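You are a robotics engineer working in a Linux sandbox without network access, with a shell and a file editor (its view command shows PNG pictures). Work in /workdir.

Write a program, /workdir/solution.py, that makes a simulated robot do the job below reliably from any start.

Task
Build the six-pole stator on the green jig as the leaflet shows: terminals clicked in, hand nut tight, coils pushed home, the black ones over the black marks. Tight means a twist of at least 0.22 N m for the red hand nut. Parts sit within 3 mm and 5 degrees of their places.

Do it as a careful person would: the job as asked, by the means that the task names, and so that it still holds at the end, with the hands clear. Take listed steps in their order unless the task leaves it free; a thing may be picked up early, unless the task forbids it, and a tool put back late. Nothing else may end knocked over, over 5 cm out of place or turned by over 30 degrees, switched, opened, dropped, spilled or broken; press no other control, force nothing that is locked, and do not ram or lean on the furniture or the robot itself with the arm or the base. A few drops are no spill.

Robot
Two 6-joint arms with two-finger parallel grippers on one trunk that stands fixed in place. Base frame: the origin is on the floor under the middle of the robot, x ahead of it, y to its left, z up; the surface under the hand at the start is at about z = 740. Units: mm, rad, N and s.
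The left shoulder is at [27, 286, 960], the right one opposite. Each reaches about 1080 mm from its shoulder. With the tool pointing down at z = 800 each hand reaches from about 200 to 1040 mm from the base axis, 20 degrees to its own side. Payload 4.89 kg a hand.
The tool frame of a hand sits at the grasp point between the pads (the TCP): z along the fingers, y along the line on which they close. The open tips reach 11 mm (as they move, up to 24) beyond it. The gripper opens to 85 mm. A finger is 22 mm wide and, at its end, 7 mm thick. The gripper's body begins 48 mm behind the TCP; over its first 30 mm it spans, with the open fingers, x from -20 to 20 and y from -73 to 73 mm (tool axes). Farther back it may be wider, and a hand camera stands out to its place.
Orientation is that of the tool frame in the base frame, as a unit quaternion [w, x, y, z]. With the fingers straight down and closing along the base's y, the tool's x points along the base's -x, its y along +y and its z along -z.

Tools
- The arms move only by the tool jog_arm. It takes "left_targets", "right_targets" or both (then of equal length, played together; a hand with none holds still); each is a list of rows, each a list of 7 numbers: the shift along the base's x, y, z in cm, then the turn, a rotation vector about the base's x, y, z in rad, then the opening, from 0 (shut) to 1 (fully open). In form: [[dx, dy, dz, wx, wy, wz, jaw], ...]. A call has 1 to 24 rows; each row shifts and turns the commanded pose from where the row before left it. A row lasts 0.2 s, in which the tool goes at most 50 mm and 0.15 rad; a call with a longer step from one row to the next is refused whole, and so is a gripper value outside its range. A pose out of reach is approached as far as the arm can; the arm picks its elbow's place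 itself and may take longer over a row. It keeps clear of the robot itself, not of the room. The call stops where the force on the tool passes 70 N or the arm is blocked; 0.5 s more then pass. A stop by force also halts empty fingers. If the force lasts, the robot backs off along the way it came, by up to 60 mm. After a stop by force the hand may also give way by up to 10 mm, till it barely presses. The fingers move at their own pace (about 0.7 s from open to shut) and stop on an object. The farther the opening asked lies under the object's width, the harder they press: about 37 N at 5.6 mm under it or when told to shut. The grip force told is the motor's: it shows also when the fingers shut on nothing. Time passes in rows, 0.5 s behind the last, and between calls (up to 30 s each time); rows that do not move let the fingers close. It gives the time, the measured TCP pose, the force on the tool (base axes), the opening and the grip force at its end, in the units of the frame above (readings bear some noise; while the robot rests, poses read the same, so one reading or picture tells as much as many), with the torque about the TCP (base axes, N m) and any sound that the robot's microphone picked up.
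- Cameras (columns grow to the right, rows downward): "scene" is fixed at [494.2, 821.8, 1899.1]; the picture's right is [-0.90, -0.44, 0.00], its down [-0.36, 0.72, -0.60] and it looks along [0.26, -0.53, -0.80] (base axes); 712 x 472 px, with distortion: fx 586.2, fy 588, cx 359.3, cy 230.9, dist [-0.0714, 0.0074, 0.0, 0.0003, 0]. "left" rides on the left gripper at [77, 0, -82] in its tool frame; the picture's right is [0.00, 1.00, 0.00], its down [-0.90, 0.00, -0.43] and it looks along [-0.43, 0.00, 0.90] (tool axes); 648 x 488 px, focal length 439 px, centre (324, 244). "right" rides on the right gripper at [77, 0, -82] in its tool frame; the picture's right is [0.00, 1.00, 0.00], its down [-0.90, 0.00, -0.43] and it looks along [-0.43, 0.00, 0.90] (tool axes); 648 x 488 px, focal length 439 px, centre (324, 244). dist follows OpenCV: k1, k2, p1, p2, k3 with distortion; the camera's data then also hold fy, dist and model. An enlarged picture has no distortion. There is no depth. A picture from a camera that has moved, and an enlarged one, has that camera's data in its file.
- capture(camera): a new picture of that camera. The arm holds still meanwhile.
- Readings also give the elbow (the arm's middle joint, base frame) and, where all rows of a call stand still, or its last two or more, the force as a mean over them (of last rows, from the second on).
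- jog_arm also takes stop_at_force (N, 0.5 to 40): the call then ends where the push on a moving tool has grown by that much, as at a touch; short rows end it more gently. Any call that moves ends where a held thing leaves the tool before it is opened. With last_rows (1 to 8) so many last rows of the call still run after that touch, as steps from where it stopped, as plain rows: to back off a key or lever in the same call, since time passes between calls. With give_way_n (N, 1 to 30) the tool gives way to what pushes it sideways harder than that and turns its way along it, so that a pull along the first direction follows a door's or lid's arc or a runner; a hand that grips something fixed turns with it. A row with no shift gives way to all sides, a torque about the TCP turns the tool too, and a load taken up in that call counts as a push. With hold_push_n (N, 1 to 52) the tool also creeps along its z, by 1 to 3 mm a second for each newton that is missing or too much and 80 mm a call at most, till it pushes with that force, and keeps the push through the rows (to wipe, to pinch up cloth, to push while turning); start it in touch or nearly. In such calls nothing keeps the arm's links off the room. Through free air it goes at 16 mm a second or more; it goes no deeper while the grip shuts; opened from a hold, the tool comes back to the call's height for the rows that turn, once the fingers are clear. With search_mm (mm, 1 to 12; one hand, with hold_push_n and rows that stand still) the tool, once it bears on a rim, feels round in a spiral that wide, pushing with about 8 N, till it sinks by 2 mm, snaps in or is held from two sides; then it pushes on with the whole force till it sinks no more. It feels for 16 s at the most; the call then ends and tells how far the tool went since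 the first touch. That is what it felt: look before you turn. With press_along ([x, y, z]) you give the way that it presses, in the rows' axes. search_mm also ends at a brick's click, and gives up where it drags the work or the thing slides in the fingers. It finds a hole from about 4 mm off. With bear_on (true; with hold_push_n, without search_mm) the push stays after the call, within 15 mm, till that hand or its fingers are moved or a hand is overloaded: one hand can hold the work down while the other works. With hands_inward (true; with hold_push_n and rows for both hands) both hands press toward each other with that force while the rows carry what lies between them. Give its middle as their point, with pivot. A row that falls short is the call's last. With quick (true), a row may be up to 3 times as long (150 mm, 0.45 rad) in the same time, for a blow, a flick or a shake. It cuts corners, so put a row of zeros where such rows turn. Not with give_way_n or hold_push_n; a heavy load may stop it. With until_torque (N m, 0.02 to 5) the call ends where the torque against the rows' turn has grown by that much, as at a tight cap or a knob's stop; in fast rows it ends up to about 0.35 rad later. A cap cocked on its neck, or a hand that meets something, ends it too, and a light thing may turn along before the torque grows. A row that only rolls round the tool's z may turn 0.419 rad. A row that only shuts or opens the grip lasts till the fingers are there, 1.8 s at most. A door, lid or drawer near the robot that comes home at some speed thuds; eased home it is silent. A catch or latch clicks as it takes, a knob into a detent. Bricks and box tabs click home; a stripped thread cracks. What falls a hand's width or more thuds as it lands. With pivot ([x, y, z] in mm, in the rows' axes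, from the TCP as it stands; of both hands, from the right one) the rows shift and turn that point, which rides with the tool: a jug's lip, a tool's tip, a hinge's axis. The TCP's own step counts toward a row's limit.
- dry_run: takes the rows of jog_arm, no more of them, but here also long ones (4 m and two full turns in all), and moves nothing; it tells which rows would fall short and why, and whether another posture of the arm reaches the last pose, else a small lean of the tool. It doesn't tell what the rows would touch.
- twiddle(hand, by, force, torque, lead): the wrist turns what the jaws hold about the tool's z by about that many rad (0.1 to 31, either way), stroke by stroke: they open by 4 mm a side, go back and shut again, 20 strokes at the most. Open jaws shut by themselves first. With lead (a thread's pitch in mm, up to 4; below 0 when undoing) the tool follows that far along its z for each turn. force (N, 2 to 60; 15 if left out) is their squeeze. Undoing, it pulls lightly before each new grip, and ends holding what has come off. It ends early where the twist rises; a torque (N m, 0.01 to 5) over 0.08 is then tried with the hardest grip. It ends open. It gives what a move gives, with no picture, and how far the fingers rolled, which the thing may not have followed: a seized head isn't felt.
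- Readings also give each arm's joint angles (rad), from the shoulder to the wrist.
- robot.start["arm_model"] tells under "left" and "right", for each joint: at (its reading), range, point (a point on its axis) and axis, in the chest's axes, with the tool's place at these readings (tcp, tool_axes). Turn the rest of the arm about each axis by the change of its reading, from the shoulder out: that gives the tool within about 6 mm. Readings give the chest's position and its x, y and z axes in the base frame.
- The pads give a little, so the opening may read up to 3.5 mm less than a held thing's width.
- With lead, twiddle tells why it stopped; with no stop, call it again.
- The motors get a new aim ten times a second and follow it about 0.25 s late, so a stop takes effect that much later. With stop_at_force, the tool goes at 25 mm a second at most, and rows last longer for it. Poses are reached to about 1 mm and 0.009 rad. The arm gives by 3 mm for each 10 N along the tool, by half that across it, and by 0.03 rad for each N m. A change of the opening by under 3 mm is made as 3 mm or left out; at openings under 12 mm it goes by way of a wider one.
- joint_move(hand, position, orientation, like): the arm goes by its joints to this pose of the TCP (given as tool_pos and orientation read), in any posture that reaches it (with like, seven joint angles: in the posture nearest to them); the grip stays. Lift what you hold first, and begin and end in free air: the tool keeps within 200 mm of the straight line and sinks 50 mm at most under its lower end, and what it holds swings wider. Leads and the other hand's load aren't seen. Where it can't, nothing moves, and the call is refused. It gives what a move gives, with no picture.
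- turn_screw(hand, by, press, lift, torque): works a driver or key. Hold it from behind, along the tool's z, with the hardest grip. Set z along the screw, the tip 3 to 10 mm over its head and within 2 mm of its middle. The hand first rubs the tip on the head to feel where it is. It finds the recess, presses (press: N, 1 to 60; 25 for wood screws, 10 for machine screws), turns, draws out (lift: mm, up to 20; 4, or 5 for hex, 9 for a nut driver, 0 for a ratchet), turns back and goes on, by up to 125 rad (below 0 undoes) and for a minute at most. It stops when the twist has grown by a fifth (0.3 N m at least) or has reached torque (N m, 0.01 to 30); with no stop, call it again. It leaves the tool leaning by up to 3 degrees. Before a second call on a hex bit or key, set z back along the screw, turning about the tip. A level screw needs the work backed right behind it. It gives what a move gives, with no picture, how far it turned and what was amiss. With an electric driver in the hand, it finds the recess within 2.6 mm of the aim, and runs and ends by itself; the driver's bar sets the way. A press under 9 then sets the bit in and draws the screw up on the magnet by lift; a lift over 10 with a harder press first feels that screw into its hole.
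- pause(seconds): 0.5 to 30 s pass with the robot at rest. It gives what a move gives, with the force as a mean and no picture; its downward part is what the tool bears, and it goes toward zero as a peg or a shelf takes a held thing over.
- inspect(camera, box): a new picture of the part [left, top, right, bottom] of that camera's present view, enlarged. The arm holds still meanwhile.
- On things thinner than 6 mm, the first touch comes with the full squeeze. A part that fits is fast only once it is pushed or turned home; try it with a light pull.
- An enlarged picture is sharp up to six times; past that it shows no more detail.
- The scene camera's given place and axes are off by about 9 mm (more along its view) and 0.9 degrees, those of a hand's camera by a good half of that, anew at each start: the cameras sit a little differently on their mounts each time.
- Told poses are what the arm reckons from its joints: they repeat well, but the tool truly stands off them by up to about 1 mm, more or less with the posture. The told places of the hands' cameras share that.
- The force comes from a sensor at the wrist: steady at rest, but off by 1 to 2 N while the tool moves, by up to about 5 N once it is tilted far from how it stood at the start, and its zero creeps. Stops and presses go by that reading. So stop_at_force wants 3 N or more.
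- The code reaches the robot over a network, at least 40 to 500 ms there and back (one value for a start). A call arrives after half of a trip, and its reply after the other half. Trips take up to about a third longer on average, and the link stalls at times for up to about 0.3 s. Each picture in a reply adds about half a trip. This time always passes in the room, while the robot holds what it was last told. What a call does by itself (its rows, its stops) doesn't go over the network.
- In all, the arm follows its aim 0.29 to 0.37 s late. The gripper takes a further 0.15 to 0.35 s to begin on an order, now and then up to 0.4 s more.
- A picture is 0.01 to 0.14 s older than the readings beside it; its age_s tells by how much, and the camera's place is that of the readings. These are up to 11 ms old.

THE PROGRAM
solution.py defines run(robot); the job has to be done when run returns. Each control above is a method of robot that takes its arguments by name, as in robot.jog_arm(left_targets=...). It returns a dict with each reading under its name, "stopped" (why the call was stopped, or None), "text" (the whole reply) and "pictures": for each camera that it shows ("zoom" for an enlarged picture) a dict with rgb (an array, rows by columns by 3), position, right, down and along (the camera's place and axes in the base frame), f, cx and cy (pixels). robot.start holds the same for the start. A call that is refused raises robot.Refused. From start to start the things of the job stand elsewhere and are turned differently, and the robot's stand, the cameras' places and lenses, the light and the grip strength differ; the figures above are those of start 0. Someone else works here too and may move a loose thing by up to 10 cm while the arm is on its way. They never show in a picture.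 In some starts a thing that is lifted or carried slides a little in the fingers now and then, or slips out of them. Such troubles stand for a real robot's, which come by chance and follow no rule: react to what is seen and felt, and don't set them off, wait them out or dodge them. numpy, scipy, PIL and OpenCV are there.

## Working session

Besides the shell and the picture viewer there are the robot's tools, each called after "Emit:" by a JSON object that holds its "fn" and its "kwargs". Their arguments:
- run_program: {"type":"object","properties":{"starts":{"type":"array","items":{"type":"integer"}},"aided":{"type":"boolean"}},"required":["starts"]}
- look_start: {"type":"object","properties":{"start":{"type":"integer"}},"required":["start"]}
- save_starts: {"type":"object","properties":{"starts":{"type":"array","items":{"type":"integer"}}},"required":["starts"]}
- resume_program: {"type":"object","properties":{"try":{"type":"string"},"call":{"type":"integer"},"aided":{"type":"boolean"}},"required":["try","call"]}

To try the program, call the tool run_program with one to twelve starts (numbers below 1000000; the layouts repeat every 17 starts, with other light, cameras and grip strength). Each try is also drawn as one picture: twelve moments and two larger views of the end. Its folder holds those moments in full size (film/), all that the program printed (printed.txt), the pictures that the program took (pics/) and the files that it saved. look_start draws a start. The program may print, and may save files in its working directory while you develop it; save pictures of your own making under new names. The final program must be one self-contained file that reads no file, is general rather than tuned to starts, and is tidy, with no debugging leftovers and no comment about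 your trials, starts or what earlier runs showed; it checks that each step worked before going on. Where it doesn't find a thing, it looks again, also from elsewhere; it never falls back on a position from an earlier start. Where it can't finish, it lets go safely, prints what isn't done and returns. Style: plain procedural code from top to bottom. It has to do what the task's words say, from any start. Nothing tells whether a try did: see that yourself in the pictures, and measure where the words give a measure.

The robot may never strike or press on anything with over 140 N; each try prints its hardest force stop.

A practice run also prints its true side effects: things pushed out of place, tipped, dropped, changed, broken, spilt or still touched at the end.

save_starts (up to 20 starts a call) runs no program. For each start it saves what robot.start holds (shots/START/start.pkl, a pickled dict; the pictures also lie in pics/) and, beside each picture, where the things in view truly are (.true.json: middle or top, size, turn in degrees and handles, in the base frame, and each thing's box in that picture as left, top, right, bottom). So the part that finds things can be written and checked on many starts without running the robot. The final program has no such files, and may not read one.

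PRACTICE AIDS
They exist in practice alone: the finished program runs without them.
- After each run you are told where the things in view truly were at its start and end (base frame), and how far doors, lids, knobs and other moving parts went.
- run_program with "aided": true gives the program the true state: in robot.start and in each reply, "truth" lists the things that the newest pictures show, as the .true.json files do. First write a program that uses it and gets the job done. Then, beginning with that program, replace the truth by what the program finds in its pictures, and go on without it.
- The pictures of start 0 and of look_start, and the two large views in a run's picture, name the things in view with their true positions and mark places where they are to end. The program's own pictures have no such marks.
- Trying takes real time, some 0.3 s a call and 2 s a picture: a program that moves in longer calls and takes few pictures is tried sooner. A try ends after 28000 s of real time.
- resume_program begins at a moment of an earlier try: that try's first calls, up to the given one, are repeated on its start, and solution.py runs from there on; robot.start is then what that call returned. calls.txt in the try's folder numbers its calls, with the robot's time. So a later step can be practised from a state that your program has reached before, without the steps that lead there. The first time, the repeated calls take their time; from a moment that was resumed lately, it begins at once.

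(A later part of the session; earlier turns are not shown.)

```bash
cd /workdir && cat src/f_find.py
```

```text
# ----------------------------------------------------------------------------
# Finding the fixtures and the loose parts. A part is a dict of kind and pose.
# ----------------------------------------------------------------------------

def middle_of(part):
    return place(part["T"], MIDDLES[part["kind"]])


def slabs_of(parts):
    return [piece for part in parts for piece in moved_slabs(SHAPES[part["kind"]]["slabs"], part["T"])]


def jig_slabs():
    return moved_slabs(JIG["slabs"], cell["jig"])


def add_fixture(shape, T):
    cell["fixtures"] += moved_slabs(shape["slabs"], T)


def top_of(piece):
    return place(inverse(piece["back"]), piece["high"])[2]


def ground_under(point):
    """The point of the table, or of a low fixture on it, that lies under this one."""
    tops = [top_of(piece) for piece in cell["fixtures"] if outline_distance(piece, *place(piece["back"], point)[:2]) < 0]
    return np.r_[point[:2], max([cell["table"]] + [top for top in tops if top < cell["table"] + PEDESTAL_HEIGHT + 1])]


def covered(view, slabs, point, margin=1.0):
    """Whether the line of sight through the point, down to the table, meets one of the slabs."""
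    end = point_at(view, project(view, point)[0], cell["table"])
    return hidden(slabs, end[None], view["T"][:3, 3], margin)[0]


def find_fixtures(views):
    """Adds the jig, the leaflet and the racks to the things to keep clear of."""
    add_fixture(JIG, cell["jig"])
    level, flat = pose((0, 0, cell["table"])), (8, 8, 0.5, 0.001, 0.001, 0.05)
    leaflets = []
    for view in views:
        red, green, blue = table_relative(view).transpose(2, 0, 1)
        for point, area in blobs(view, (green > 1.35 * red) & (green > 1.1 * blue), cell["table"] + 44):
            if 600 < area < 5000 and not covered(view, cell["fixtures"], point):
                facing = shifted(level, point * [1, 1, 0]) @ spin(math.atan2(point[1], point[0]))
                guesses = [facing @ spin(a * DEG) @ pose((-22, y, 0)) for a in range(-36, 37, 4) for y in (121, -40)]
                leaflets += seek(view, LEAFLET, guesses, 30, 2.5)[:1]
    leaflets.sort(key=lambda result: -result[0])
    T, share = best_of(fit(views, LEAFLET, T, flat, (8, 5, 3, 2), most=200) for _, T in leaflets[:4])
    if share > 0.35:
        add_fixture(LEAFLET, T)
    racks = [(score, T, view) for view in views
             for score, T in sweep(view, RACK, [level @ spin(a * DEG) for a in range(0, 180, 10)], 3.0, 2)[:6]]
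    for _, T, view in sorted(racks, key=lambda result: -result[0])[:14]:
        if not covered(view, cell["fixtures"], T[:3, 3]):
            T, share = fit(views, RACK, T, flat, (4, 3, 2, 1.2), cell["fixtures"], most=200)
            if share > 0.45:
                add_fixture(RACK, T)


def rest_poses(kind, at, step):
    return [resting(kind, up, a * DEG, at) for up, period in RESTS[kind] for a in np.arange(0, max(period, 1), step)]


def colour_patches(view):
    """For each coloured kind, its pixels and the least and most area that it shows."""
    red, green, blue = table_relative(view).transpose(2, 0, 1)
    hue = (green - blue) / np.maximum(red - blue, 1e-3)
    warm = (red > 1.35 * blue) & (red > 0.2) & (red > green)
    grey = cv2.resize(green, None, fx=0.25, fy=0.25, interpolation=cv2.INTER_AREA)
    around = cv2.resize(cv2.medianBlur(np.clip(100 * grey, 0, 255).astype(np.uint8), 25), green.shape[::-1]) / 100
    copper = warm & (hue > 0.26) & (hue < 0.52)
    return [("plate", warm & (hue > 0.1) & (hue < 0.36) & (red < 2.5 * blue), 600, 2200),
            ("nut", warm & (hue < 0.14), 300, 1600),
            ("copper coil", copper & (red > 2.7 * blue), 70, 900),
            ("black coil", (green < 0.5 * around) & (red < 1.2 * blue) & (green < 1.15 * blue), 130, 1100),
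            ("terminal", warm & (hue > 0.52) & (hue < 0.85) & (red > 1.5 * blue), 50, 230),
            ("rivet", copper, 45, 200)]


def coil_kind(view, T):
    """Tells a coil's kind by the colour of its winding; None if that doesn't show."""
    spots = np.array([(x, 12.7 * y + 6 * z * s, 13.9 * z + 6 * y * s) for x in (-5, 0, 5) for s in (-1, 0, 1)
                      for y, z in ((1, 0), (-1, 0), (0, 1), (0, -1))])
    pixels = project(view, place(T, spots))[0]
    shown = in_frame(view, pixels) & ~hidden(slabs_of([dict(kind="black coil", T=T)]) + view["fingers"],
                                             place(T, spots), view["T"][:3, 3])
    red, green, blue = table_relative(view)[tuple(np.round(pixels[shown]).astype(int).T[::-1])].T
    if np.sum(red > 1.8 * blue) > max(2, 0.3 * len(red)):
        return "copper coil"
    return "black coil" if np.sum((green < 0.6) & (red < 1.3 * blue)) > max(3, 0.6 * len(red)) else None


def parts_in(view, kinds, rigour=1.0):
    """The loose parts of these kinds that a whole view shows, roughly placed. With less rigour, poor fits count too."""
    found = []
    cover = [piece for piece in cell["fixtures"] if top_of(piece) > cell["table"] + 25] + slabs_of(cell["built"])
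    cover += moved_slabs(MARKS, cell["jig"])

    def is_free(point, margin=1.0):
        return (math.dist(point, cell["jig"][:3, 3]) < 600 and in_frame(view, project(view, point)[0], 12)
                and not covered(view, cover + view["fingers"], point, margin))

    def weigh(kind, guesses, least):
        T, share = best_of(fit([view], SHAPES[kind], T, (3, 3, 0.5, 0.01, 0.01, 0.1), (SIZES[kind] / 10 + 0.5, 1.5, 1.0),
                               cover, most=200) for T in guesses)
        kind = coil_kind(view, T) if share > rigour * least and "coil" in kind else kind
        if share > rigour * least and kind:
            found.append(dict(kind=kind, T=T, share=share))
            cover.extend(slabs_of(found[-1:]))

    def sweep_for(kind, up, height, grain, least):
        yaws = range(0, 60, 6) if kind == "pack" else range(0, 1 if up is Z else 180, 10)
        guesses = [resting(kind, up, a * DEG, (cell["table"] + height) * Z) for a in yaws]
        for score, T in sweep(view, SHAPES[kind], guesses, grain, 4)[:12]:
            if score > 0.1 and is_free(place(T, MIDDLES[kind]), 15):
                weigh(kind, [T], least)

    for part in cell["parts"]:
        if is_free(middle_of(part)):
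            weigh(part["kind"], [part["T"]], 0.75)
    for height in (PEDESTAL_HEIGHT, 0) if "pack" in kinds else ():
        sweep_for("pack", Z, height, 3.0, 0.6)
    for kind, mask, least, most in colour_patches(view):
        for point, area in blobs(view, mask, cell["table"] + 14):
            if kind in kinds and least < area < most and is_free(point, 15 if kind == "plate" else 1):
                at = np.r_[point[:2], cell["table"] + PEDESTAL_HEIGHT] if kind == "plate" else ground_under(point)
                results = seek(view, SHAPES[kind], rest_poses(kind, at, 15), 0.5 * SIZES[kind] + 8, max(0.9, SIZES[kind] / 16))
                weigh(kind, [T for _, T in results[:3]], 0.68 if kind == "black coil" else 0.55)
    for up in (Z, X) if "collar" in kinds else ():
        sweep_for("collar", up, 0, 1.5, 0.5 if up is Z else 0.65)
    return found


def overlap(a, b):
    if math.dist(middle_of(a)[:2], middle_of(b)[:2]) < max(9, 0.55 * SIZES[a["kind"]], 0.55 * SIZES[b["kind"]]):
        return True
    return clearance(slabs_of([a]), place(b["T"], POINTS[b["kind"]][::5]), 1.0) < -2.0


def merit(part):
    """A large shape that fits is surer than a small one."""
    return part["share"] + 0.2 * math.log(SIZES[part["kind"]])


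def notice(view, kinds):
    """Enters what the view shows in the list of loose parts, and comes to doubt what it should show but doesn't."""
    seen = parts_in(view, kinds)
    for part in list(seen):
        rivals = [old for old in cell["parts"] if overlap(old, part)]
        if all(merit(part) > merit(old) - 0.15 * (old["kind"] == part["kind"]) for old in rivals):
            forget(*rivals)
            cell["parts"].append(part)
        seen += [old for old in rivals if old["kind"] == part["kind"]]
    for old in list(cell["parts"]):
        if not any(old is part for part in seen) and in_plain_sight(view, middle_of(old), SIZES[old["kind"]]):
            old["share"] -= 0.2
            if old["share"] < 0.35:
                forget(old)


def in_plain_sight(view, point, size):
    pixel, depth = project(view, point)
    return depth < 450 and in_frame(view, pixel, 20 + size * view["f"] / depth) and not covered(view, view["fingers"], point, 10)


def forget(*parts):
    cell["parts"] = [part for part in cell["parts"] if not any(part is gone for gone in parts)]


def survey():
    views = [view_from_above(np.r_[cell["jig"][:2, 3] + spot, cell["table"]]) for spot in OVERVIEW]
    views = [view for view in views if view]
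    find_fixtures(views)
    while views:
        notice(views.pop(0), SHAPES)
    for part in cell["parts"]:
        if part["kind"] in ("pack", "plate"):
            add_fixture(PEDESTAL, pose(np.r_[part["T"][:2, 3], cell["table"]]))


# ----------------------------------------------------------------------------
# Close looks.
# ----------------------------------------------------------------------------

def keyed(views, kind, T):
    """Of the turns that look alike, the one that has the keyway where the views show it."""
    if kind not in ("pack", "plate"):
        return T
    top = pose((0, 0, POINTS[kind][:, 2].max()))
    turns = [T @ spin(a * DEG) for a in range(0, 360, RESTS[kind][0][1])]
    return max(turns, key=lambda P: fit(views, KEYWAY, P @ top, [0.05] * 3 + [0.001] * 3, (0.3,))[1])


def work_slabs():
    return jig_slabs() + slabs_of(cell["built"])


def cover_slabs():
    """What may hide a loose part: the work and the loose parts that are fairly sure."""
    return work_slabs() + slabs_of([part for part in cell["parts"] if part["share"] > 0.7])


def plausible(kind, T):
    """Whether the part, at this pose, stays out of the table and the work."""
    points, work = place(T, POINTS[kind][::3]), work_slabs()
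    depth = -clearance(work, points, 1.0)
    return (points[:, 2].min() > cell["table"] - 4 and depth < 2.5
            and (depth < 0 or share_inside(work, place(T, BODIES[kind])) < 0.35))


def in_sight(part, eye):
    """The share of the part that the work doesn't hide from this eye."""
    points = POINTS[part["kind"]][::len(POINTS[part["kind"]]) // 100]
    return 1 - hidden(work_slabs(), place(part["T"], points) + Z, eye).mean()


def viewpoints(part, first=None):
    """Hands and poses from which the part shows well, best first; given a first one, those that add another side."""
    point, options = middle_of(part), []
    usual = "left" if part["kind"] != "terminal" and reachable("left", pose(point, DOWN), 0.96) else nearer_hand(point)
    for hand in first[:1] if first else HANDS:
        for lean in (0.0, 0.45):
            for swing in (0.0, 0.6, -0.6, 1.3, -1.3, 2.0, -2.0, 2.7, -2.7):
                T = viewing_pose(hand, point, 235, 0.0, lean, swing * (1 if hand == "left" else -1))
                if T is None or place(T, gripper_points(FULL_OPENING))[:, 2].min() < cell["table"] + 60:
                    continue
                eye = camera_pose(hand, T)[:3, 3]
                worth = in_sight(part, eye) - 0.05 * abs(swing) - 0.1 * lean - 0.2 * (hand != usual)
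                if first:
                    worth += 2 * min(0.53, np.linalg.norm(unit(eye - point) - unit(camera_pose(*first)[:3, 3] - point)))
                options.append((worth, hand, T))
    return [option[1:] for option in sorted(options, key=lambda option: -option[0])]


def go_to_view(part, first=None):
    """Takes a hand to a good viewpoint. Returns that, or None if it gets to none."""
    return next((option for option in viewpoints(part, first)[:3] if travel(*option, FULL_OPENING)), None)


def any_poses(kind, middle):
    """Poses about a middle for all ways in which the part can lie, propped up or not."""
    most, step = {"pack": (56, 8), "plate": (60, 10), "nut": (180, 15), "rivet": (180, 15), "terminal": (180, 15)}.get(kind, (90, 15))
    period = 1 if kind in ("rivet", "terminal", "collar") else RESTS[kind][0][1]
    turns = [turn(tilt * DEG * heading(toward)) @ turn(yaw * DEG * Z) for tilt in range(0, most + 1, step)
             for toward in np.linspace(0, 2 * math.pi, 1 + round(300 / step * math.sin(tilt * DEG)), endpoint=False)
             for yaw in range(0, period, 6 if kind == "pack" else 15)]
    return [pose(middle - R @ MIDDLES[kind], R) for R in turns]


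def triangulated(views, kind, T, cover):
    """Fits the pose to the first view, slides it along the line of sight to where the second shows it, and fits both.

    The two cameras' told places disagree a little, so the second is shifted to agree with the first.
    """
    shape, reach = SHAPES[kind], (1.2, 0.7, 0.4, 0.3)
    sight = turn_between(Z, unit(place(T, MIDDLES[kind]) - views[0]["T"][:3, 3]))
    T, share = fit(views[:1], shape, T, (2, 2, SIZES[kind] / 15, 0.07, 0.07, 0.1), (1.8, *reach), cover, sight, 300)
    if len(views) < 2 or share < 0.4:
        return T, share
    first, second = [unit(place(T, MIDDLES[kind]) - view["T"][:3, 3]) for view in views]
    across = unit(np.cross(first, second))
    axes = np.array([first, across, np.cross(first, across)]).T
    guesses = [P for P in (shifted(T, first * along) for along in range(-22, 23)) if plausible(kind, P)]
    guesses = [shifted(P, across * aside) for P in guesses for aside in (-1, 0, 1)]
    for _, P in seek(views[1], shape, guesses, 0.4, 0.6, cover, axes[:, 2])[:1] if guesses else ():
        P = fit(views[1:], shape, P, (3, 1, 0.01, 0.003, 0.003, 0.003), reach, cover, axes, 300)[0]
        aside = across * ((P - T)[:3, 3] @ across)
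        agreed = dict(views[1], T=shifted(views[1]["T"], -aside))
        return fit([views[0], agreed], shape, shifted(P, -aside), (2, 2, 2, 0.1, 0.1, 0.1), reach, cover)
    return T, 0.0


def pose_in(views, kind, guesses, cover, tries):
    """The pose near one of the guesses that best fits the views, and how well. The first guess is always tried."""
    results = seek(views[0], SHAPES[kind], guesses, 9, SIZES[kind] / 25, cover)
    fits = [triangulated(views, kind, T, cover) for T in guesses[:1] + [T for _, T in results[:tries]]]
    return best_of((T, share) for T, share in fits if plausible(kind, T))


def settled(kind, T):
    """The pose made to rest on the ground if it nearly does, and how much higher the part was seen."""
    middle = place(T, MIDDLES[kind])
    if kind in ("rivet", "terminal", "collar"):
        T = T @ spin(math.atan2(T[2, 1], T[2, 0]))
    for up, _ in RESTS[kind]:
        if T[2, :3] @ up > math.cos(4 * DEG):
            R = turn_between(T[:3, :3] @ up, Z) @ T[:3, :3]
            T = pose(middle - R @ MIDDLES[kind], R)
    rise = place(T, POINTS[kind])[:, 2].min() - ground_under(middle)[2]
    return (shifted(T, -rise * Z), rise) if -4.0 < rise < 2.0 else (T, 0.0)


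def examine(part):
    """Looks at a part from two sides. Returns it with its true pose, or None if it isn't there."""
    kind, point, guesses = part["kind"], middle_of(part), [part["T"]]
    first = go_to_view(part)
    if first is None:
        forget(part)
        return None
    notice(look(first[0]), SHAPES)
    part = min([old for old in cell["parts"] if old["kind"] == kind and math.dist(middle_of(old), point) < 30] or [part],
               key=lambda old: math.dist(middle_of(old), point))
    forget(part)
    point = middle_of(part)
    views = [look(first[0], point, SIZES[kind] + 10)]
    if go_to_view(part, first):
        views.append(look(first[0], point, SIZES[kind] + 10))
    floor = np.r_[point[:2], place(part["T"], POINTS[kind])[:, 2].min()]
    guesses += [part["T"]] + rest_poses(kind, floor, 4 if kind == "pack" else 10)
    T, share = pose_in(views, kind, guesses, cover_slabs(), 4)
    if share < 0.72:
        T, share = best_of([(T, share), pose_in(views, kind, any_poses(kind, point), cover_slabs(), 14)])
    if share < 0.55:
        return None
    T, rise = settled(kind, keyed(views, kind, T))
    part = dict(kind="coil" in kind and coil_kind(views[0], T) or kind, T=T, rise=rise, share=1.0)
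    forget(*[old for old in cell["parts"] if old["share"] < 0.8 and overlap(old, part)])
    cell["parts"].append(part)
    return part if part["kind"] == kind else None


# ----------------------------------------------------------------------------
# Finding a part that has fallen on or by the work, by comparing three views
# with those that were taken from the same places after the last step.
# ----------------------------------------------------------------------------

def views_of_work():
    """A view, or None, from each of three sides."""
    poses = [viewing_pose("left", cell["jig"][:3, 3], 280, roll) for roll in (-2.1, 0.0, 2.1)]
    return [look("left") if T is not None and travel("left", T, FULL_OPENING) else None for T in poses]


def change_map(view, earlier):
    """For each pixel, from -1 to 1, how surely it shows something else than in the earlier view; shadows count little."""
    size = view["rgb"].shape[1::-1]
    here = np.float32(rectangle(0.2, 0.8, 0.2, 0.8) * size)
    there = np.float32(project(earlier, [point_at(view, pixel, cell["table"] + 25) for pixel in here])[0])
    old = cv2.warpPerspective(smooth_image(earlier), cv2.getPerspectiveTransform(there, here), size, borderMode=cv2.BORDER_REPLICATE)
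    old, new = np.log(old + 10), np.log(smooth_image(view) + 10)
    old += np.median(new[::5, ::5] - old[::5, ::5], axis=(0, 1))
    change = new - np.clip(new, cv2.erode(old, None), cv2.dilate(old, None))
    light = change.mean(2)
    return np.clip(np.ptp(change, axis=2) / 0.07 + np.maximum(light / 0.12, -light / 0.25) - 1, -1, 1)


def cells_of(chart, points):
    """Flat indices of the chart's cells that the points fall into, and their depths."""
    pixels, depth = project(chart, points)
    rows, columns = chart["change"].shape
    return np.clip(pixels[..., 1], 0, rows - 1).astype(int) * columns + np.clip(pixels[..., 0], 0, columns - 1).astype(int), depth


def shown_cells(chart, points):
    """The cell that shows each point; the blank first one for those that are hidden."""
    cells, depth = cells_of(chart, points)
    return cells * ((depth < chart["depth"][cells] + 0.5) & (points[..., 2] > cell["table"] - 1))


def change_chart(view, earlier, kind, grain):
    """The change map in cells of this grain, with a blank rim, and how far off the work is in each cell.

    A part hardly shows against a built one of its own kind, so no change there tells nothing.
    """
    scale = seek_scale(view, cell["jig"][:3, 3], grain)
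    change = np.pad(cv2.resize(change_map(view, earlier), None, fx=scale, fy=scale, interpolation=cv2.INTER_AREA), 1)
    chart = dict(T=view["T"], f=view["f"] * scale, centre=(view["centre"] + 0.5) * scale + 1, change=change)
    rays = (np.argwhere(np.ones(change.shape))[:, ::-1] + 0.5 - chart["centre"]) / chart["f"]
    behind_fingers = hidden(view["fingers"], place(view["T"], 300 * np.c_[rays, np.ones(len(rays))]), view["T"][:3, 3], 1.5)
    chart["depth"] = np.where(behind_fingers, 0.0, 1e4)
    np.minimum.at(chart["depth"], *cells_of(chart, body_points(work_slabs(), 0.7 * grain)))
    for part in cell["built"]:
        if part["kind"] == kind:
            cells = shown_cells(chart, body_points(slabs_of([part]), 0.7 * grain))
            change.flat[cells] = np.maximum(change.flat[cells], 0)
    return chart


def changed_places(charts, size):
    """Up to three places about the jig where the charts agree that something of this size has come or gone."""
    steps = np.arange(-150, 150, 3.0)
    points = np.stack(np.meshgrid(steps, steps, np.arange(2, 100, 3.0)), -1) + np.r_[cell["jig"][:2, 3], cell["table"]]
    votes = np.array([chart["change"].flat[shown_cells(chart, points)] for chart in charts])
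    weight = gaussian_filter(np.maximum(votes.sum(0), 0) ** 3 * (votes.min(0) > -0.5), size / 6, mode="constant")
    places = []
    while len(places) < 3 and weight.max() > 0.02:
        places.append(points.reshape(-1, 3)[weight.argmax()])
        weight[np.linalg.norm((points - places[-1]) * (1, 1, 0.5), axis=-1) < 1.2 * size + 10] = 0
    return places


def outline_scores(charts, kind, turns, middles):
    """For each turn and middle, how much more changed than unchanged area the part covers in the charts."""
    points = (BODIES[kind] - MIDDLES[kind]) @ turns.transpose(0, 2, 1) + middles[:, None]
    total = 0
    for chart in charts:
        cells = np.sort(shown_cells(chart, points), axis=1)
        total = total + (chart["change"].flat[cells] * (np.diff(cells, prepend=0) > 0)).sum(1)
    return total


def poses_by_outline(charts, kind, middle):
    """Poses near a middle at which the part best covers what has changed, as (score, pose), best first."""
    chance, size, batches = np.random.default_rng(0), SIZES[kind], round(0.4 * SIZES[kind])
    turns = np.resize([T[:3, :3] for T in any_poses(kind, middle)], (batches, 500, 3, 3))
    middles = middle + chance.normal(size=(batches, 500, 3)) * (1 + size / 8) * (1, 1, 2)
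    scores = np.concatenate([outline_scores(charts, kind, *batch) for batch in zip(turns, middles)])
    results = []
    for k in np.argsort(-scores)[:24]:
        R, point = turns.reshape(-1, 3, 3)[k], middles.reshape(-1, 3)[k]
        for spread in np.geomspace(1, 0.12, 10):
            steps = chance.normal(size=(24, 6)) * np.linspace(0, spread, 24)[:, None]
            near = Rotation.from_rotvec(steps[:, :3] * 4 / size).as_matrix() @ R, point + steps[:, 3:] * (2 + size / 8)
            score = outline_scores(charts, kind, *near)
            R, point = near[0][score.argmax()], near[1][score.argmax()]
        results.append((score.max(), pose(point - R @ MIDDLES[kind], R)))
    return sorted(results, key=lambda result: -result[0])


def poses_by_edges(views, kind, middle):
    """The poses about a middle, ranked by how well their edges show in all of the views."""
    totals = {T[:3, :3].tobytes(): [0.0, T] for T in any_poses(kind, middle)}
    for view in views:
        for score, T in seek(view, SHAPES[kind], [T for _, T in totals.values()], 3 + SIZES[kind] / 10,
                             max(0.8, SIZES[kind] / 18), work_slabs()):
            totals[T[:3, :3].tobytes()][0] += score
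    return [T for _, T in sorted(totals.values(), key=lambda result: -result[0])]


def stray_at(views, charts, kind, middle):
    """The pose near a changed place that best fits both outline and edges, and how well."""
    def refined(guesses):
        for T in guesses:
            T, share = fit(views, SHAPES[kind], T, (3, 3, 3, 0.15, 0.15, 0.15), (3.5, 2.5, 1.8, 1.2, 0.8, 0.6), work_slabs(), most=300)
            score = outline_scores(charts, kind, T[None, :3, :3], place(T, MIDDLES[kind])[None])[0]
            yield T, share * np.clip(score / max(outlines[0][0], 40), 0, 1) * (1 if plausible(kind, T) else 0.5)

    outlines = poses_by_outline(charts, kind, middle)
    best = best_of(refined([T for _, T in outlines[:6]] + poses_by_edges(views, kind, place(outlines[0][1], MIDDLES[kind]))[:10]))
    return best_of([best, *refined([shifted(best[0], rise * Z) for rise in (-6, -3, 0, 3, 6)])])


def strays_in(pairs, kind):
    """Likely poses, best first, of a part that shows in the views and not in the earlier ones paired with them."""
    charts = [change_chart(view, earlier, kind, 1.3 * SPACINGS[kind]) for view, earlier in pairs]
    fits = [stray_at([view for view, _ in pairs], charts, kind, middle) for middle in changed_places(charts, SIZES[kind])]
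    return [T for T, worth in sorted(fits, key=lambda result: -result[1]) if worth > 0.2]


def stray_on_work(kind):
    """Looks for a part that lies, in whatever way, on or by the work. Returns it, or None."""
    pairs = [(view, earlier) for view, earlier in zip(views_of_work(), cell["record"]) if view and earlier]
    for T in strays_in(pairs, kind) if pairs else ():
        part = examine(dict(kind=kind, T=T))
        if part:
            return part
    return None


# ----------------------------------------------------------------------------
# Searching for a part that was moved, dropped or overlooked.
# ----------------------------------------------------------------------------

def vantage_points(lead):
    """Point, distance, lean and swing of the views to take in search of a part: about a lead, or all over the table."""
    if lead is not None:
        lead = np.r_[lead[:2], cell["table"]]
        return ([(lead, 330, 0.0, 0.0), (lead, 280, 0.5, 0.7), (lead, 280, 0.5, -0.7)]
                + [(lead + 140 * way, 330, 0.0, 0.0) for way in headings(45, 90)])
    middle = np.r_[cell["jig"][:2, 3], cell["table"]]
    return ([(middle + (x, y, 0), 390, 0.0, 0.0) for x, y in OVERVIEW]
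            + [(middle + (x * side, y, 0), 300, 0.3, 0.5 * side) for y, side in zip(range(470, -600, -170), [1, -1] * 4)
               for x in (-260, -90, 80, 250)])


def hunches(view, kind):
    """What may be a part of this kind that leans on something, and so fits no resting pose well."""
    found = [part for part in parts_in(view, [kind], 0.45) if part["kind"] == kind]
    found = [part for part in found if not any(overlap(old, part) for old in cell["parts"] if old["share"] > 0.7)]
    return sorted(found, key=lambda part: -part["share"])[:2]


def search(kind, lead=None):
    """Looks until it has found a further part of this kind. Returns it, or None."""
    known = [middle_of(part) for part in cell["parts"] if part["kind"] == kind]
    by_jig = lead is not None and math.dist(lead[:2], cell["jig"][:2, 3]) < 130
    doubtful = []
    for count, vantage in enumerate(vantage_points(lead)):
        part = stray_on_work(kind) if count == (0 if by_jig else 3) else None
        if part:
            return part
        view = view_from_above(*vantage)
        if view:
            notice(view, SHAPES)
            doubtful += hunches(view, kind)
        candidates = sorted((part for part in cell["parts"] if part["kind"] == kind), key=lambda part: -part["share"])
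        if count % 4 == 2:
            candidates, doubtful = candidates + sorted(doubtful, key=lambda part: -part["share"])[:3], []
        for part in candidates:
            if all(math.dist(middle_of(part), old) > 12 for old in known):
                known.append(middle_of(part))
                part = examine(part)
                if part:
                    return part
    return None


def find_part(kind):
    """The next part of this kind, looked at closely; one that has gone astray comes first. None if there is none."""
    lead, cell["lead"] = cell["lead"], None
    part = None if lead is None else search(kind, lead) or search(kind)
    for _ in range(8):
        known = [part for part in cell["parts"] if part["kind"] == kind]
        if part or not known:
            break
        part = examine(max(known, key=lambda part: part["share"]))
    return part or search(kind)
```

```bash
cd /workdir && python3 dev/sum.py runs/017_start1[0-3]/ | grep -v "stops so far" | grep -v "build pl/" | cut -c1-220; ls runs | tr '\n' ' '; df -h /workdir | tail -1
```

```text
== runs/017_start10/ The stator is built.
 L44 [0:pack] ! dropping pack [ 0. 40. 99.]
 L47 [0:pack] > search pack [820.39 188.62 880.41] t=180.7 call=71
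 L55 [0:pack] < stray_on_work <pack [830.6 287.3 758. ] up[-0.17 -0.21  0.96] s1.00 rise0.20> cpu63
 L227 [4:rivet] ! dropping rivet [-4. 25. 99.]
 L237 [4:rivet] < seated_gap None cpu0
 L244 [4:rivet] < seated_gap None cpu0
 L251 [4:rivet] < seated_gap None cpu0
 L258 [4:rivet] < seated_gap None cpu0
 L259 [4:rivet] < finish False cpu1
 L260 [4:rivet] > search rivet [815.34 173.55 879.91] t=538.6 call=201
 L270 [4:rivet] < stray_on_work <rivet [841.1 190.7 757.2] up[0.99 0.   0.15] s1.00 rise0.52> cpu20
 L289 [4:rivet] < best_nudge {} cpu9
 L290 [4:rivet] ! plan <rivet [841.1 190.7 757.2] up[0.99 0.   0.15] s1.00 rise0.52> rel [ 21.  42. -24.] nudge pl/0214.pkl
 L291 [4:rivet] > nudge <rivet [841.1 190.7 757.2] up[0.99 0.   0.15] s1.00 rise0.52> {} t=586.8 call=214
 L297 [4:rivet] > search rivet [830.22 231.31 757.16] t=625.9 call=220
 L307 [4:rivet] < stray_on_work <rivet [875.2 267.3 745.2] up[ 0.99 -0.    0.15] s1.00 rise-0.38> cpu17
 L402 [5:rivet] ! dropping rivet [-49.  20.  99.]
 L405 [5:rivet] > search rivet [770.9  168.86 879.7 ] t=819.8 call=293
 L415 [5:rivet] < stray_on_work <rivet [762.5 181.8 757.2] up[0.99 0.   0.15] s1.00 rise-0.17> cpu21
 L425 [5:rivet] ! plan <rivet [762.5 181.8 757.2] up[0.99 0.   0.15] s1.00 rise-0.17> rel [-57.  33. -24.] shift pl/0304.pkl
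 L709 [8:terminal] ! dropping terminal [11. 41. 99.]
 L710 [8:terminal] #480 jog_arm left pos[831.7, 191.0, 900.9] open 16.8 None heard: thud
 L719 [8:terminal] < seated_gap None cpu0
 L726 [8:terminal] < seated_gap None cpu0
 L733 [8:terminal] < seated_gap None cpu0
 L740 [8:terminal] < seated_gap None cpu0
 L741 [8:terminal] < finish False cpu1
 L742 [8:terminal] > search terminal [831.23 189.24 881.79] t=1332.7 call=492
 L751 [8:terminal] < stray_on_work <terminal [845.2 187.4 757.8] up[ 1. -0. -0.] s1.00 rise-0.03> cpu21
 L761 [8:terminal] ! plan <terminal [845.2 187.4 757.8] up[ 1. -0. -0.] s1.00 rise-0.03> rel [ 25.  39. -24.] shift pl/0504.pkl
 L947 [10:collar] ! dropping collar [-2.  4. 99.]
 L957 [10:collar] < seated_gap None cpu0
 L964 [10:collar] < seated_gap None cpu0
 L971 [10:collar] < seated_gap None cpu0
 L978 [10:collar] < seated_gap None cpu0
 L979 [10:collar] < finish False cpu2
 L980 [10:collar] > search collar [817.45 153.02 879.98] t=1713.0 call=634
 L989 [10:collar] < stray_on_work <collar [764.6 269.  751.4] up[ 0. -0.  1.] s1.00 rise-0.25> cpu17
 L1250 [13:black coil] ! dropping black coil [-7. 42. 99.]
 L1260 [13:black coil] < seated_gap None cpu0
 L1267 [13:black coil] < seated_gap None cpu0
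 L1274 [13:black coil] < seated_gap None cpu0
 L1281 [13:black coil] < seated_gap None cpu0
 L1282 [13:black coil] < finish False cpu1
 L1283 [13:black coil] > search black coil [813.87 190.86 880.02] t=2322.9 call=800
 L1293 [13:black coil] < stray_on_work <black coil [813.6 190.8 809.6] up[-0.  0.  1.] s1.00 rise0.00> cpu53
 L1353 [14:copper coil] ! dropping copper coil [ 50. -15.  99.]
 L1363 [14:copper coil] < seated_gap None cpu0
 L1370 [14:copper coil] < seated_gap None cpu0
 L1377 [14:copper coil] < seated_gap None cpu0
 L1384 [14:copper coil] < seated_gap None cpu0
 L1385 [14:copper coil] < finish False cpu1
 L1386 [14:copper coil] > search copper coil [869.53 133.61 879.83] t=2512.1 call=861
 L1396 [14:copper coil] < stray_on_work <copper coil [877.1 148.8 767.9] up[ 0. -0.  1.] s1.00 rise0.60> cpu43
 L1406 [14:copper coil] ! plan <copper coil [877.1 148.8 767.9] up[ 0. -0.  1.] s1.00 rise0.60> rel [ 57.   0. -14.] shift pl/0873.pkl
 L1479 [15:copper coil] ! dropping copper coil [83. 12. 99.]
 L1480 [15:copper coil] #924 jog_arm left pos[903.0, 161.7, 899.6] open 35.5 None heard: thud
 L1482 [15:copper coil] > search copper coil [902.86 160.15 880.  ] t=2703.6 call=925
 L1492 [15:copper coil] < stray_on_work <copper coil [995.4 135.1 754.8] up[ 0.  1. -0.] s1.00 rise-0.09> cpu29
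== runs/017_start11/ The stator is built.
 L245 [5:rivet] ! dropping rivet [-15. -21.  99.]
 L273 [6:plate] ! dropping plate [10. 50. 99.]
 L276 [6:plate] > search plate [728.99 248.52 879.4 ] t=510.3 call=214
 L284 [6:plate] < stray_on_work <plate [726.1 294.  750.9] up[0.1  0.24 0.97] s1.00 rise-0.41> cpu44
 L405 [8:terminal] < pick_up False cpu0
 L406 [8:terminal] > search terminal [720.17 -36.83 745.39] t=737.7 call=297
== runs/017_start12/ The stator is built.
 L49 [0:pack] #70 jog_arm left pos[769.7, 273.7, 898.4] open 0.0 row 8 left: the held thing left the tool
 L52 [0:pack] < slide_in False cpu0
 L53 [0:pack] > search pack [768.61 273.46 878.57] t=167.7 call=71
 L107 [1:pack] #111 jog_arm left pos[890.2, 344.4, 796.0] open 41.0 row 6 left: the held thing left the tool
 L110 [1:pack] < pick_up False cpu0
 L111 [1:pack] > search pack [889.37 344.57 776.09] t=271.9 call=114
 L126 [1:pack] ! dropping pack [-25.  20.  99.]
 L136 [1:pack] < seated_gap None cpu0
 L143 [1:pack] < seated_gap None cpu0
 L150 [1:pack] < seated_gap None cpu0
 L157 [1:pack] < seated_gap None cpu0
 L158 [1:pack] < finish False cpu1
 L159 [1:pack] > search pack [744.97 119.53 879.41] t=336.8 call=140
 L169 [1:pack] < stray_on_work <pack [696.3 159.5 755. ] up[-0.  0.  1.] s1.00 rise-0.09> cpu69
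 L177 [1:pack] #157 jog_arm left pos[696.8, 160.2, 801.6] open 47.2 row 7 left: the held thing left the tool
 L180 [1:pack] < pick_up False cpu0
 L181 [1:pack] > search pack [695.84 160.11 781.51] t=412.1 call=160
 L191 [1:pack] < stray_on_work <pack [690.3 159.4 754.2] up[0.03 0.22 0.97] s1.00 rise-0.24> cpu63
 L203 [1:pack] #177 jog_arm left pos[770.1, 99.3, 900.0] open 53.0 row 8 left: the held thing left the tool
 L206 [1:pack] < slide_in False cpu0
 L214 [1:pack] < seated_gap None cpu0
 L221 [1:pack] < seated_gap None cpu0
 L228 [1:pack] < seated_gap None cpu0
 L235 [1:pack] < seated_gap None cpu0
 L236 [1:pack] < finish False cpu1
 L237 [1:pack] > search pack [768.98  99.38 879.85] t=512.8 call=189
 L243 [1:pack] < stray_on_work <pack [839.3 171.4 753.2] up[-0.01 -0.21  0.98] s1.00 rise0.00> cpu60
 L545 [7:terminal] < seated_gap (1.91, 0.01) cpu0
 L631 [8:terminal] < seated_gap (1.94, 0.01) cpu0
 L705 [9:terminal] < seated_gap (1.45, 0.01) cpu0
 L893 [13:black coil] #577 jog_arm left pos[770.2, 165.7, 807.1] open 0.0 row 21 left: the held thing left the tool
 L896 [13:black coil] < slide_in False cpu0
 L904 [13:black coil] < seated_gap None cpu0
 L911 [13:black coil] < seated_gap None cpu0
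 L918 [13:black coil] < seated_gap None cpu0
 L925 [13:black coil] < seated_gap None cpu0
 L926 [13:black coil] < finish False cpu2
 L927 [13:black coil] > search black coil [769.31 165.54 787.11] t=1633.5 call=589
 L937 [13:black coil] < stray_on_work <black coil [768.  165.2 767.2] up[-0.  0.  1.] s1.00 rise0.14> cpu53
 L1023 [14:copper coil] < slide_in False cpu1
 L1109 [15:copper coil] ! dropping copper coil [ 34.  13. 104.]
 L1119 [15:copper coil] < seated_gap None cpu0
 L1126 [15:copper coil] < seated_gap None cpu0
 L1133 [15:copper coil] < seated_gap None cpu0
 L1140 [15:copper coil] < seated_gap None cpu0
 L1141 [15:copper coil] < finish False cpu1
 L1142 [15:copper coil] > search copper coil [802.98 111.74 884.75] t=1933.9 call=699
 L1152 [15:copper coil] < stray_on_work <copper coil [877.2 179.9 750.7] up[ 1.  0. -0.] s1.00 rise-0.11> cpu35
 L1234 [16:copper coil] ! dropping copper coil [-69.  15.  99.]
 L1235 [16:copper coil] #763 jog_arm right pos[701.7, 114.7, 899.1] open 34.7 None heard: thud
 L1237 [16:copper coil] > search copper coil [701.   114.16 879.4 ] t=2121.4 call=764
 L1246 [16:copper coil] < stray_on_work <copper coil [589.3 184.5 755.2] up[-0.  0.  1.] s1.00 rise0.00> cpu30
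 L1257 [16:copper coil] #783 jog_arm left pos[711.3, 132.6, 898.8] open 0.0 row 9 left: the held thing left the tool
 L1260 [16:copper coil] < slide_in False cpu0
 L1268 [16:copper coil] < seated_gap None cpu0
 L1275 [16:copper coil] < seated_gap None cpu0
 L1282 [16:copper coil] < seated_gap None cpu0
 L1289 [16:copper coil] < seated_gap None cpu0
 L1290 [16:copper coil] < finish False cpu1
 L1291 [16:copper coil] > search copper coil [710.8  132.47 878.99] t=2225.6 call=795
 L1301 [16:copper coil] < stray_on_work <copper coil [675.3 143.7 755.2] up[ 0. -0.  1.] s1.00 rise-0.38> cpu40
 L1357 [17:copper coil] #841 jog_arm left pos[695.2, 55.4, 899.4] open 0.0 row 14 left: the held thing left the tool
 L1360 [17:copper coil] < slide_in False cpu0
 L1361 [17:copper coil] > search copper coil [694.06  55.31 879.48] t=2360.8 call=842
 L1371 [17:copper coil] < stray_on_work <copper coil [667.9  38.4 755.2] up[0. 0. 1.] s1.00 rise0.14> cpu39
 L1407 [17:copper coil] < seated_gap (1.21, 0.00) cpu0
 L1417 [17:copper coil] < seated_gap (1.23, 0.01) cpu0
 L1427 [17:copper coil] < seated_gap (1.22, 0.01) cpu0
== runs/017_start13/ The stator is built.
 L248 [5:rivet] ! dropping rivet [-4. 15. 99.]
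 L258 [5:rivet] < seated_gap None cpu0
 L265 [5:rivet] < seated_gap None cpu0
 L273 [5:rivet] < seated_gap None cpu0
 L278 [5:rivet] < seated_gap None cpu0
 L279 [5:rivet] < finish False cpu1
 L280 [5:rivet] > search rivet [665.54  66.29 880.13] t=483.8 call=204
 L290 [5:rivet] < stray_on_work <rivet [639.7 165.5 744.7] up[ 0.99 -0.    0.15] s1.00 rise0.01> cpu24
 L358 [6:plate] ! dropping plate [ 3. -1. 99.]
 L359 [6:plate] #264 jog_arm right pos[672.0, 48.9, 898.8] open 63.5 None heard: thud
 L368 [6:plate] < seated_gap None cpu0
 L375 [6:plate] < seated_gap None cpu0
 L382 [6:plate] < seated_gap None cpu0
 L389 [6:plate] < seated_gap None cpu0
 L390 [6:plate] < finish False cpu1
 L391 [6:plate] > search plate [672.05  49.88 879.18] t=685.8 call=277
 L400 [6:plate] < stray_on_work <plate [672.3  47.  802.2] up[-0.14 -0.06  0.99] s1.00 rise0.00> cpu52
 L1004 [16:copper coil] < seated_gap (1.16, 0.01) cpu0
 L1048 [17:copper coil] < seated_gap (1.14, 0.00) cpu0
002_start0 003_start0 004_start0 005_start0 006_start0 006_start6 007_start0 007_start1 007_start2 007_start3 007_start4 007_start5 007_start6 007_start7 007_start8 008_start10 008_start11 008_start12 008_start13 008_start14 008_start15 008_start16 008_start9 009_start0 010_start0 011_start1 011_start2 011_start3 011_start4 011_start5 011_start6 012_start10 012_start11 012_start12 012_start13 012_start14 012_start7 012_start8 012_start9 014_start0 014_start1 014_start11 014_start2 014_start3 014_start5 014_start6 014_start7 014_start8 014_start9 015_start10 015_start11 015_start12 015_start13 015_start14 015_start15 015_start16 015_start7 015_start8 015_start9 016_start0 016_start1 016_start12 016_start2 016_start3 016_start4 016_start5 016_start6 017_start10 017_start11 017_start12 017_start13 017_start14 017_start7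 017_start8 017_start9 /dev/vda        252G  6.2G   75G   8% /
```

```bash
cd /workdir && grep -n "snap\|click" runs/017_start11/trace.txt | cut -c1-200 | head; grep -n "terminal" runs/017_start11/trace.txt | grep -v "fit\[" | cut -c1-200 | head -60; ls runs/017_start11; grep -c "snap\|click" runs/01[5-7]*/trace.txt
```

```text
24:known <terminal [720.  -37.  745.4] up[1. 0. 0.] s0.81 rise0.00>
26:known <terminal [821.8 -94.8 745.4] up[1. 0. 0.] s0.69 rise0.00>
27:known <terminal [827.8 127.9 745.4] up[1. 0. 0.] s0.86 rise0.00>
320:> do_step <step terminal [18. 11. 15.]> t=594.6 call=238
321: > examine <terminal [827.8 127.9 745.4] up[1. 0. 0.] s0.86 rise0.00> t=609.0 call=244
327: < examine <terminal [828.4 128.9 745.4] up[ 1. -0.  0.] s1.00 rise0.49> cpu4
332: > pick_up <terminal [828.4 128.9 745.4] up[ 1. -0.  0.] s1.00 rise0.49> <left w8.8 o21.8 c0.2 tilt0 tool[836. 137. 766.] G[20.6  0.  -1.8]> t=618.5 call=249
337: > hand_over terminal <left w8.8 o21.8 c0.2 tilt0 tool[836. 137. 766.] G[20.6  0.  -1.8]> <None w8.8 oNone c0.0 tilt45 tool[549. -25. 876.] G[ 0.   0.  35.2]> <right w8.8 o21.8 c0.8 tilt0 tool[730
338:  > true_grip <left w8.8 o21.8 c0.2 tilt0 tool[836. 137. 766.] G[20.6  0.  -1.8]> terminal t=639.7 call=255
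347:   held v105 terminal 0.86 slid [-0.3 -0.  -0.4] [-0.   0.1 -0. ]
358: > slide_in <step terminal [18. 11. 15.]> <right w8.8 o21.8 c0.8 tilt0 tool[730. 181. 831.] G[ 0.   0.  35.2]> t=658.7 call=266
359:  > line_up <step terminal [18. 11. 15.]> <right w8.8 o21.8 c0.8 tilt0 tool[730. 181. 831.] G[ 0.   0.  35.2]> t=658.7 call=266
360:   > true_grip <right w8.8 o21.8 c0.8 tilt0 tool[730. 181. 831.] G[ 0.   0.  35.2]> terminal t=673.0 call=270
363:    held v108 terminal 0.88 slid [-1.5  0.2  1.6] [ 0.1  2.4 -0. ]
368:   held v109 terminal 0.90 slid [-0.1 -0.   0.1] [-0.1  0.1  0. ]
374: > finish <step terminal [18. 11. 15.]> right False t=685.0 call=276
375:  > seated_gap right <step terminal [18. 11. 15.]> t=685.0 call=276
382:  > press_home <step terminal [18. 11. 15.]> 3.00 t=685.0 call=277
385:  > seated_gap left <step terminal [18. 11. 15.]> t=705.0 call=282
394:> do_step <step terminal [-18.  11.  15.]> t=705.0 call=283
395: > examine <terminal [720.1 -36.9 745.3] up[ 1.  0. -0.] s0.72 rise0.00> t=718.9 call=289
399: < examine <terminal [720.2 -36.8 745.4] up[1. 0. 0.] s1.00 rise0.13> cpu2
404: > pick_up <terminal [720.2 -36.8 745.4] up[1. 0. 0.] s1.00 rise0.13> <right w8.8 o21.8 c0.0 tilt0 tool[730. -31. 766.] G[20.6  0.  -1.8]> t=732.6 call=295
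406: > search terminal [720.17 -36.83 745.39] t=737.7 call=297
407:  > examine <terminal [629.9   6.9 745.4] up[ 1. -0. -0.] s0.62 rise0.00> t=740.4 call=299
412:  < examine <terminal [634.6   6.8 745.4] up[ 1.  0. -0.] s1.00 rise0.30> cpu2
413: < search <terminal [634.6   6.8 745.4] up[ 1.  0. -0.] s1.00 rise0.30> cpu3
422: > pick_up <terminal [634.6   6.8 745.4] up[ 1.  0. -0.] s1.00 rise0.30> <left w8.8 o21.8 c0.1 tilt0 tool[618.   8. 766.] G[20.6  0.  26. ]> t=754.2 call=305
427: > set_down terminal <left w8.8 o21.8 c0.0 tilt0 tool[525.  -3. 767.] G[20.6  0.  26. ]> t=769.5 call=310
428:  > true_grip <left w8.8 o21.8 c0.0 tilt0 tool[525.  -3. 767.] G[20.6  0.  26. ]> terminal t=772.7 call=311
443:   held v124 terminal 0.84 slid [ 0.3 -0.  -0.2] [-0.  -0.7 -0.4]
448: > examine <terminal [539.3 -11.  746.2] up[1. 0. 0.] s1.01 rise0.00> t=780.6 call=315
454: < examine <terminal [539.1 -10.9 745.4] up[ 1. -0.  0.] s1.00 rise0.27> cpu3
459: > pick_up <terminal [539.1 -10.9 745.4] up[ 1. -0.  0.] s1.00 rise0.27> <right w8.8 o21.8 c0.2 tilt0 tool[549. -16. 766.] G[20.6  0.  -1.8]> t=793.5 call=321
464: > hand_over terminal <right w8.8 o21.8 c0.2 tilt0 tool[549. -16. 766.] G[20.6  0.  -1.8]> <None w8.8 oNone c0.0 tilt45 tool[549.  25. 876.] G[ 0.   0.  35.2]> <left w8.8 o21.8 c0.1 tilt0 tool[730
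465:  > true_grip <right w8.8 o21.8 c0.2 tilt0 tool[549. -16. 766.] G[20.6  0.  -1.8]> terminal t=811.9 call=327
480:   held v129 terminal 0.85 slid [ 0.3 -0.3 -0.4] [-0.   0.1  2.6]
490: > slide_in <step terminal [-18.  11.  15.]> <left w8.8 o21.8 c0.1 tilt0 tool[730. 217. 831.] G[ 0.   0.  35.2]> t=830.0 call=337
491:  > line_up <step terminal [-18.  11.  15.]> <left w8.8 o21.8 c0.1 tilt0 tool[730. 217. 831.] G[ 0.   0.  35.2]> t=830.0 call=337
492:   > true_grip <left w8.8 o21.8 c0.1 tilt0 tool[730. 217. 831.] G[ 0.   0.  35.2]> terminal t=841.1 call=340
495:    held v132 terminal 0.92 slid [-1.9  0.   0.7] [0.1 2.2 0. ]
500:   held v133 terminal 0.88 slid [-0.2 -0.   0.2] [ 0.1  0.2 -0. ]
506: > finish <step terminal [-18.  11.  15.]> left False t=853.0 call=346
507:  > seated_gap left <step terminal [-18.  11.  15.]> t=853.0 call=346
514:  > press_home <step terminal [-18.  11.  15.]> 3.00 t=853.0 call=347
517:  > seated_gap left <step terminal [-18.  11.  15.]> t=867.5 call=351
526:> do_step <step terminal [ -0. -21.  15.]> t=867.5 call=352
527: > examine <terminal [817.7 -95.5 745.4] up[ 1.  0. -0.] s0.75 rise0.00> t=881.6 call=358
533: < examine <terminal [817.4 -95.3 745.4] up[ 1. -0.  0.] s1.00 rise0.11> cpu3
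538: > pick_up <terminal [817.4 -95.3 745.4] up[ 1. -0.  0.] s1.00 rise0.11> <right w8.8 o21.8 c0.0 tilt0 tool[806. -97. 766.] G[-20.6   0.   -1.8]> t=895.2 call=364
543: > hand_over terminal <right w8.8 o21.8 c0.0 tilt0 tool[806. -97. 766.] G[-20.6   0.   -1.8]> <None w8.8 oNone c0.0 tilt45 tool[549.  25. 876.] G[ 0.   0.  35.2]> <left w8.8 o21.8 c0.0 tilt0 tool[
544:  > true_grip <right w8.8 o21.8 c0.0 tilt0 tool[806. -97. 766.] G[-20.6   0.   -1.8]> terminal t=914.2 call=370
559:   held v143 terminal 0.84 slid [-0.3  0.1 -1.2] [-0.   0.9 -0.3]
570: > slide_in <step terminal [ -0. -21.  15.]> <left w8.8 o21.8 c0.0 tilt0 tool[698. 199. 831.] G[ 0.   0.  35.2]> t=933.1 call=381
571:  > line_up <step terminal [ -0. -21.  15.]> <left w8.8 o21.8 c0.0 tilt0 tool[698. 199. 831.] G[ 0.   0.  35.2]> t=933.1 call=381
572:   > true_grip <left w8.8 o21.8 c0.0 tilt0 tool[698. 199. 831.] G[ 0.   0.  35.2]> terminal t=943.0 call=383
581:    held v146 terminal 0.87 slid [-0.9 -0.   0.2] [0.  0.9 0. ]
592:   held v147 terminal 0.87 slid [-0.2  0.   0.2] [0.  0.2 0. ]
603:   held v148 terminal 0.86 slid [0. 0. 0.] [0. 0. 0.]
609: > finish <step terminal [ -0. -21.  15.]> left False t=957.5 call=391
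calls.txt
film
film.png
held
ov
pics
pl
printed.txt
solution.py
st
stray
trace.txt
runs/015_start10/trace.txt:3
runs/015_start11/trace.txt:3
runs/015_start12/trace.txt:0
runs/015_start13/trace.txt:3
runs/015_start14/trace.txt:3
runs/015_start15/trace.txt:3
runs/015_start16/trace.txt:3
runs/015_start7/trace.txt:3
runs/015_start8/trace.txt:3
runs/015_start9/trace.txt:3
runs/016_start0/trace.txt:3
runs/016_start1/trace.txt:3
runs/016_start12/trace.txt:2
runs/016_start2/trace.txt:3
runs/016_start3/trace.txt:3
runs/016_start4/trace.txt:3
runs/016_start5/trace.txt:3
runs/016_start6/trace.txt:3
runs/017_start10/trace.txt:3
runs/017_start11/trace.txt:0
runs/017_start12/trace.txt:3
runs/017_start13/trace.txt:3
runs/017_start14/trace.txt:3
runs/017_start7/trace.txt:3
runs/017_start8/trace.txt:3
runs/017_start9/trace.txt:2
```

```bash
cd /workdir && awk 'NR>=325 && NR<=400' runs/017_start11/trace.txt | grep -v "fit\[" | cut -c1-260
```

```text
 < examine <terminal [828.4 128.9 745.4] up[ 1. -0.  0.] s1.00 rise0.49> cpu4
 > best_move t=618.5 call=249
 < best_move None cpu0
 > best_handover t=618.5 call=249
 < best_handover (<left w8.8 o21.8 c0.2 tilt0 tool[836. 137. 766.] G[20.6  0.  -1.8]>, <None w8.8 oNone c0.0 tilt45 tool[549. -25. 876.] G[ 0.   0.  35.2]>, <right w8.8 o21.8 c0.8 tilt0 tool[730. 181. 831.] G[ 0.   0.  35.2]>) cpu0
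 > pick_up <terminal [828.4 128.9 745.4] up[ 1. -0.  0.] s1.00 rise0.49> <left w8.8 o21.8 c0.2 tilt0 tool[836. 137. 766.] G[20.6  0.  -1.8]> t=618.5 call=249
  #252 jog_arm left {'stop_at_force': 5.0} pos[837.1, 137.1, 765.3] F[-0.1, 1.1, 0.0] M[-0.16, -0.03, -0.01] open 21.6 g0.1 stop=None 
  #253 jog_arm left {} pos[837.1, 137.2, 765.3] F[-0.3, 1.0, 0.0] M[-0.14, -0.06, -0.01] open 8.8 g24.5 stop=None 
  #254 jog_arm left {'stop_at_force': 15.0} pos[837.2, 137.4, 795.8] F[0.1, 0.4, -0.7] M[-0.06, 0.0, -0.02] open 8.8 g24.5 stop=None 
 < pick_up True cpu0
 > hand_over terminal <left w8.8 o21.8 c0.2 tilt0 tool[836. 137. 766.] G[20.6  0.  -1.8]> <None w8.8 oNone c0.0 tilt45 tool[549. -25. 876.] G[ 0.   0.  35.2]> <right w8.8 o21.8 c0.8 tilt0 tool[730. 181. 831.] G[ 0.   0.  35.2]> t=635.2 call=254
  > true_grip <left w8.8 o21.8 c0.2 tilt0 tool[836. 137. 766.] G[20.6  0.  -1.8]> terminal t=639.7 call=255
   held v105 terminal 0.86 slid [-0.3 -0.  -0.4] [-0.   0.1 -0. ]
  < true_grip [20.24  0.03 -1.48] r[ -0.  -90.1   0. ] cpu0
  #258 jog_arm right {} pos[549.0, -67.2, 918.0] F[-1.9, 0.3, -2.2] M[0.26, -0.18, -0.27] open 20.4 g0.1 stop=None 
  #263 jog_arm right {'stop_at_force': 5.0} pos[549.8, -25.4, 876.6] F[-1.3, 0.3, -1.8] M[0.18, -0.11, -0.18] open 20.4 g0.2 stop=None 
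  #264 jog_arm right {} pos[549.9, -25.4, 876.7] F[-1.1, 0.9, -1.2] M[0.03, -0.14, -0.16] open 8.8 g24.4 stop=None 
  #265 jog_arm left {} pos[550.2, 16.3, 864.5] F[-1.4, -2.2, 0.1] M[0.17, -0.3, 0.19] open 18.9 g0.1 stop=None 
 < hand_over True cpu1
 > slide_in <step terminal [18. 11. 15.]> <right w8.8 o21.8 c0.8 tilt0 tool[730. 181. 831.] G[ 0.   0.  35.2]> t=658.7 call=266
  > line_up <step terminal [18. 11. 15.]> <right w8.8 o21.8 c0.8 tilt0 tool[730. 181. 831.] G[ 0.   0.  35.2]> t=658.7 call=266
   > true_grip <right w8.8 o21.8 c0.8 tilt0 tool[730. 181. 831.] G[ 0.   0.  35.2]> terminal t=673.0 call=270
    held v108 terminal 0.88 slid [-1.5  0.2  1.6] [ 0.1  2.4 -0. ]
   < true_grip [-1.53 -0.16 36.73] r[  0.  177.6   0.1] cpu0
   #272 jog_arm right {'stop_at_force': 6.0} pos[731.0, 179.5, 841.1] F[0.2, 0.9, 0.3] M[-0.11, 0.04, 0.03] open 8.8 g25.1 stop=None 
   held v109 terminal 0.90 slid [-0.1 -0.   0.1] [-0.1  0.1  0. ]
  < line_up [730.21 178.24 832.92] r[-126.   126.     2.7] cpu0
  #274 jog_arm right {'stop_at_force': 26.0} pos[731.1, 179.6, 828.5] F[-2.0, 0.2, 11.4] M[-0.19, 0.0, 0.01] open 8.8 g24.8 stop=None 
 < slide_in True cpu0
 #275 jog_arm right {} pos[731.1, 179.7, 828.5] F[-0.5, 1.0, 0.1] M[-0.16, -0.05, 0.01] open 21.6 g0.2 stop=None 
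 > finish <step terminal [18. 11. 15.]> right False t=685.0 call=276
  > seated_gap right <step terminal [18. 11. 15.]> t=685.0 call=276
  < seated_gap (-0.19, 0.01) cpu0
  > press_home <step terminal [18. 11. 15.]> 3.00 t=685.0 call=277
   #280 jog_arm left {'stop_at_force': 30.0} pos[731.5, 182.0, 837.4] F[-5.4, 1.0, 28.4] M[-0.07, 0.11, 0.0] open 0.0 g14.8 stop=None 
  < press_home left cpu0
  > seated_gap left <step terminal [18. 11. 15.]> t=705.0 call=282
  < seated_gap (0.26, 0.00) cpu0
 < finish True cpu0
< do_step True cpu6
> do_step <step terminal [-18.  11.  15.]> t=705.0 call=283
 > examine <terminal [720.1 -36.9 745.3] up[ 1.  0. -0.] s0.72 rise0.00> t=718.9 call=289
 < examine <terminal [720.2 -36.8 745.4] up[1. 0. 0.] s1.00 rise0.13> cpu2
 > best_move t=732.6 call=295
```

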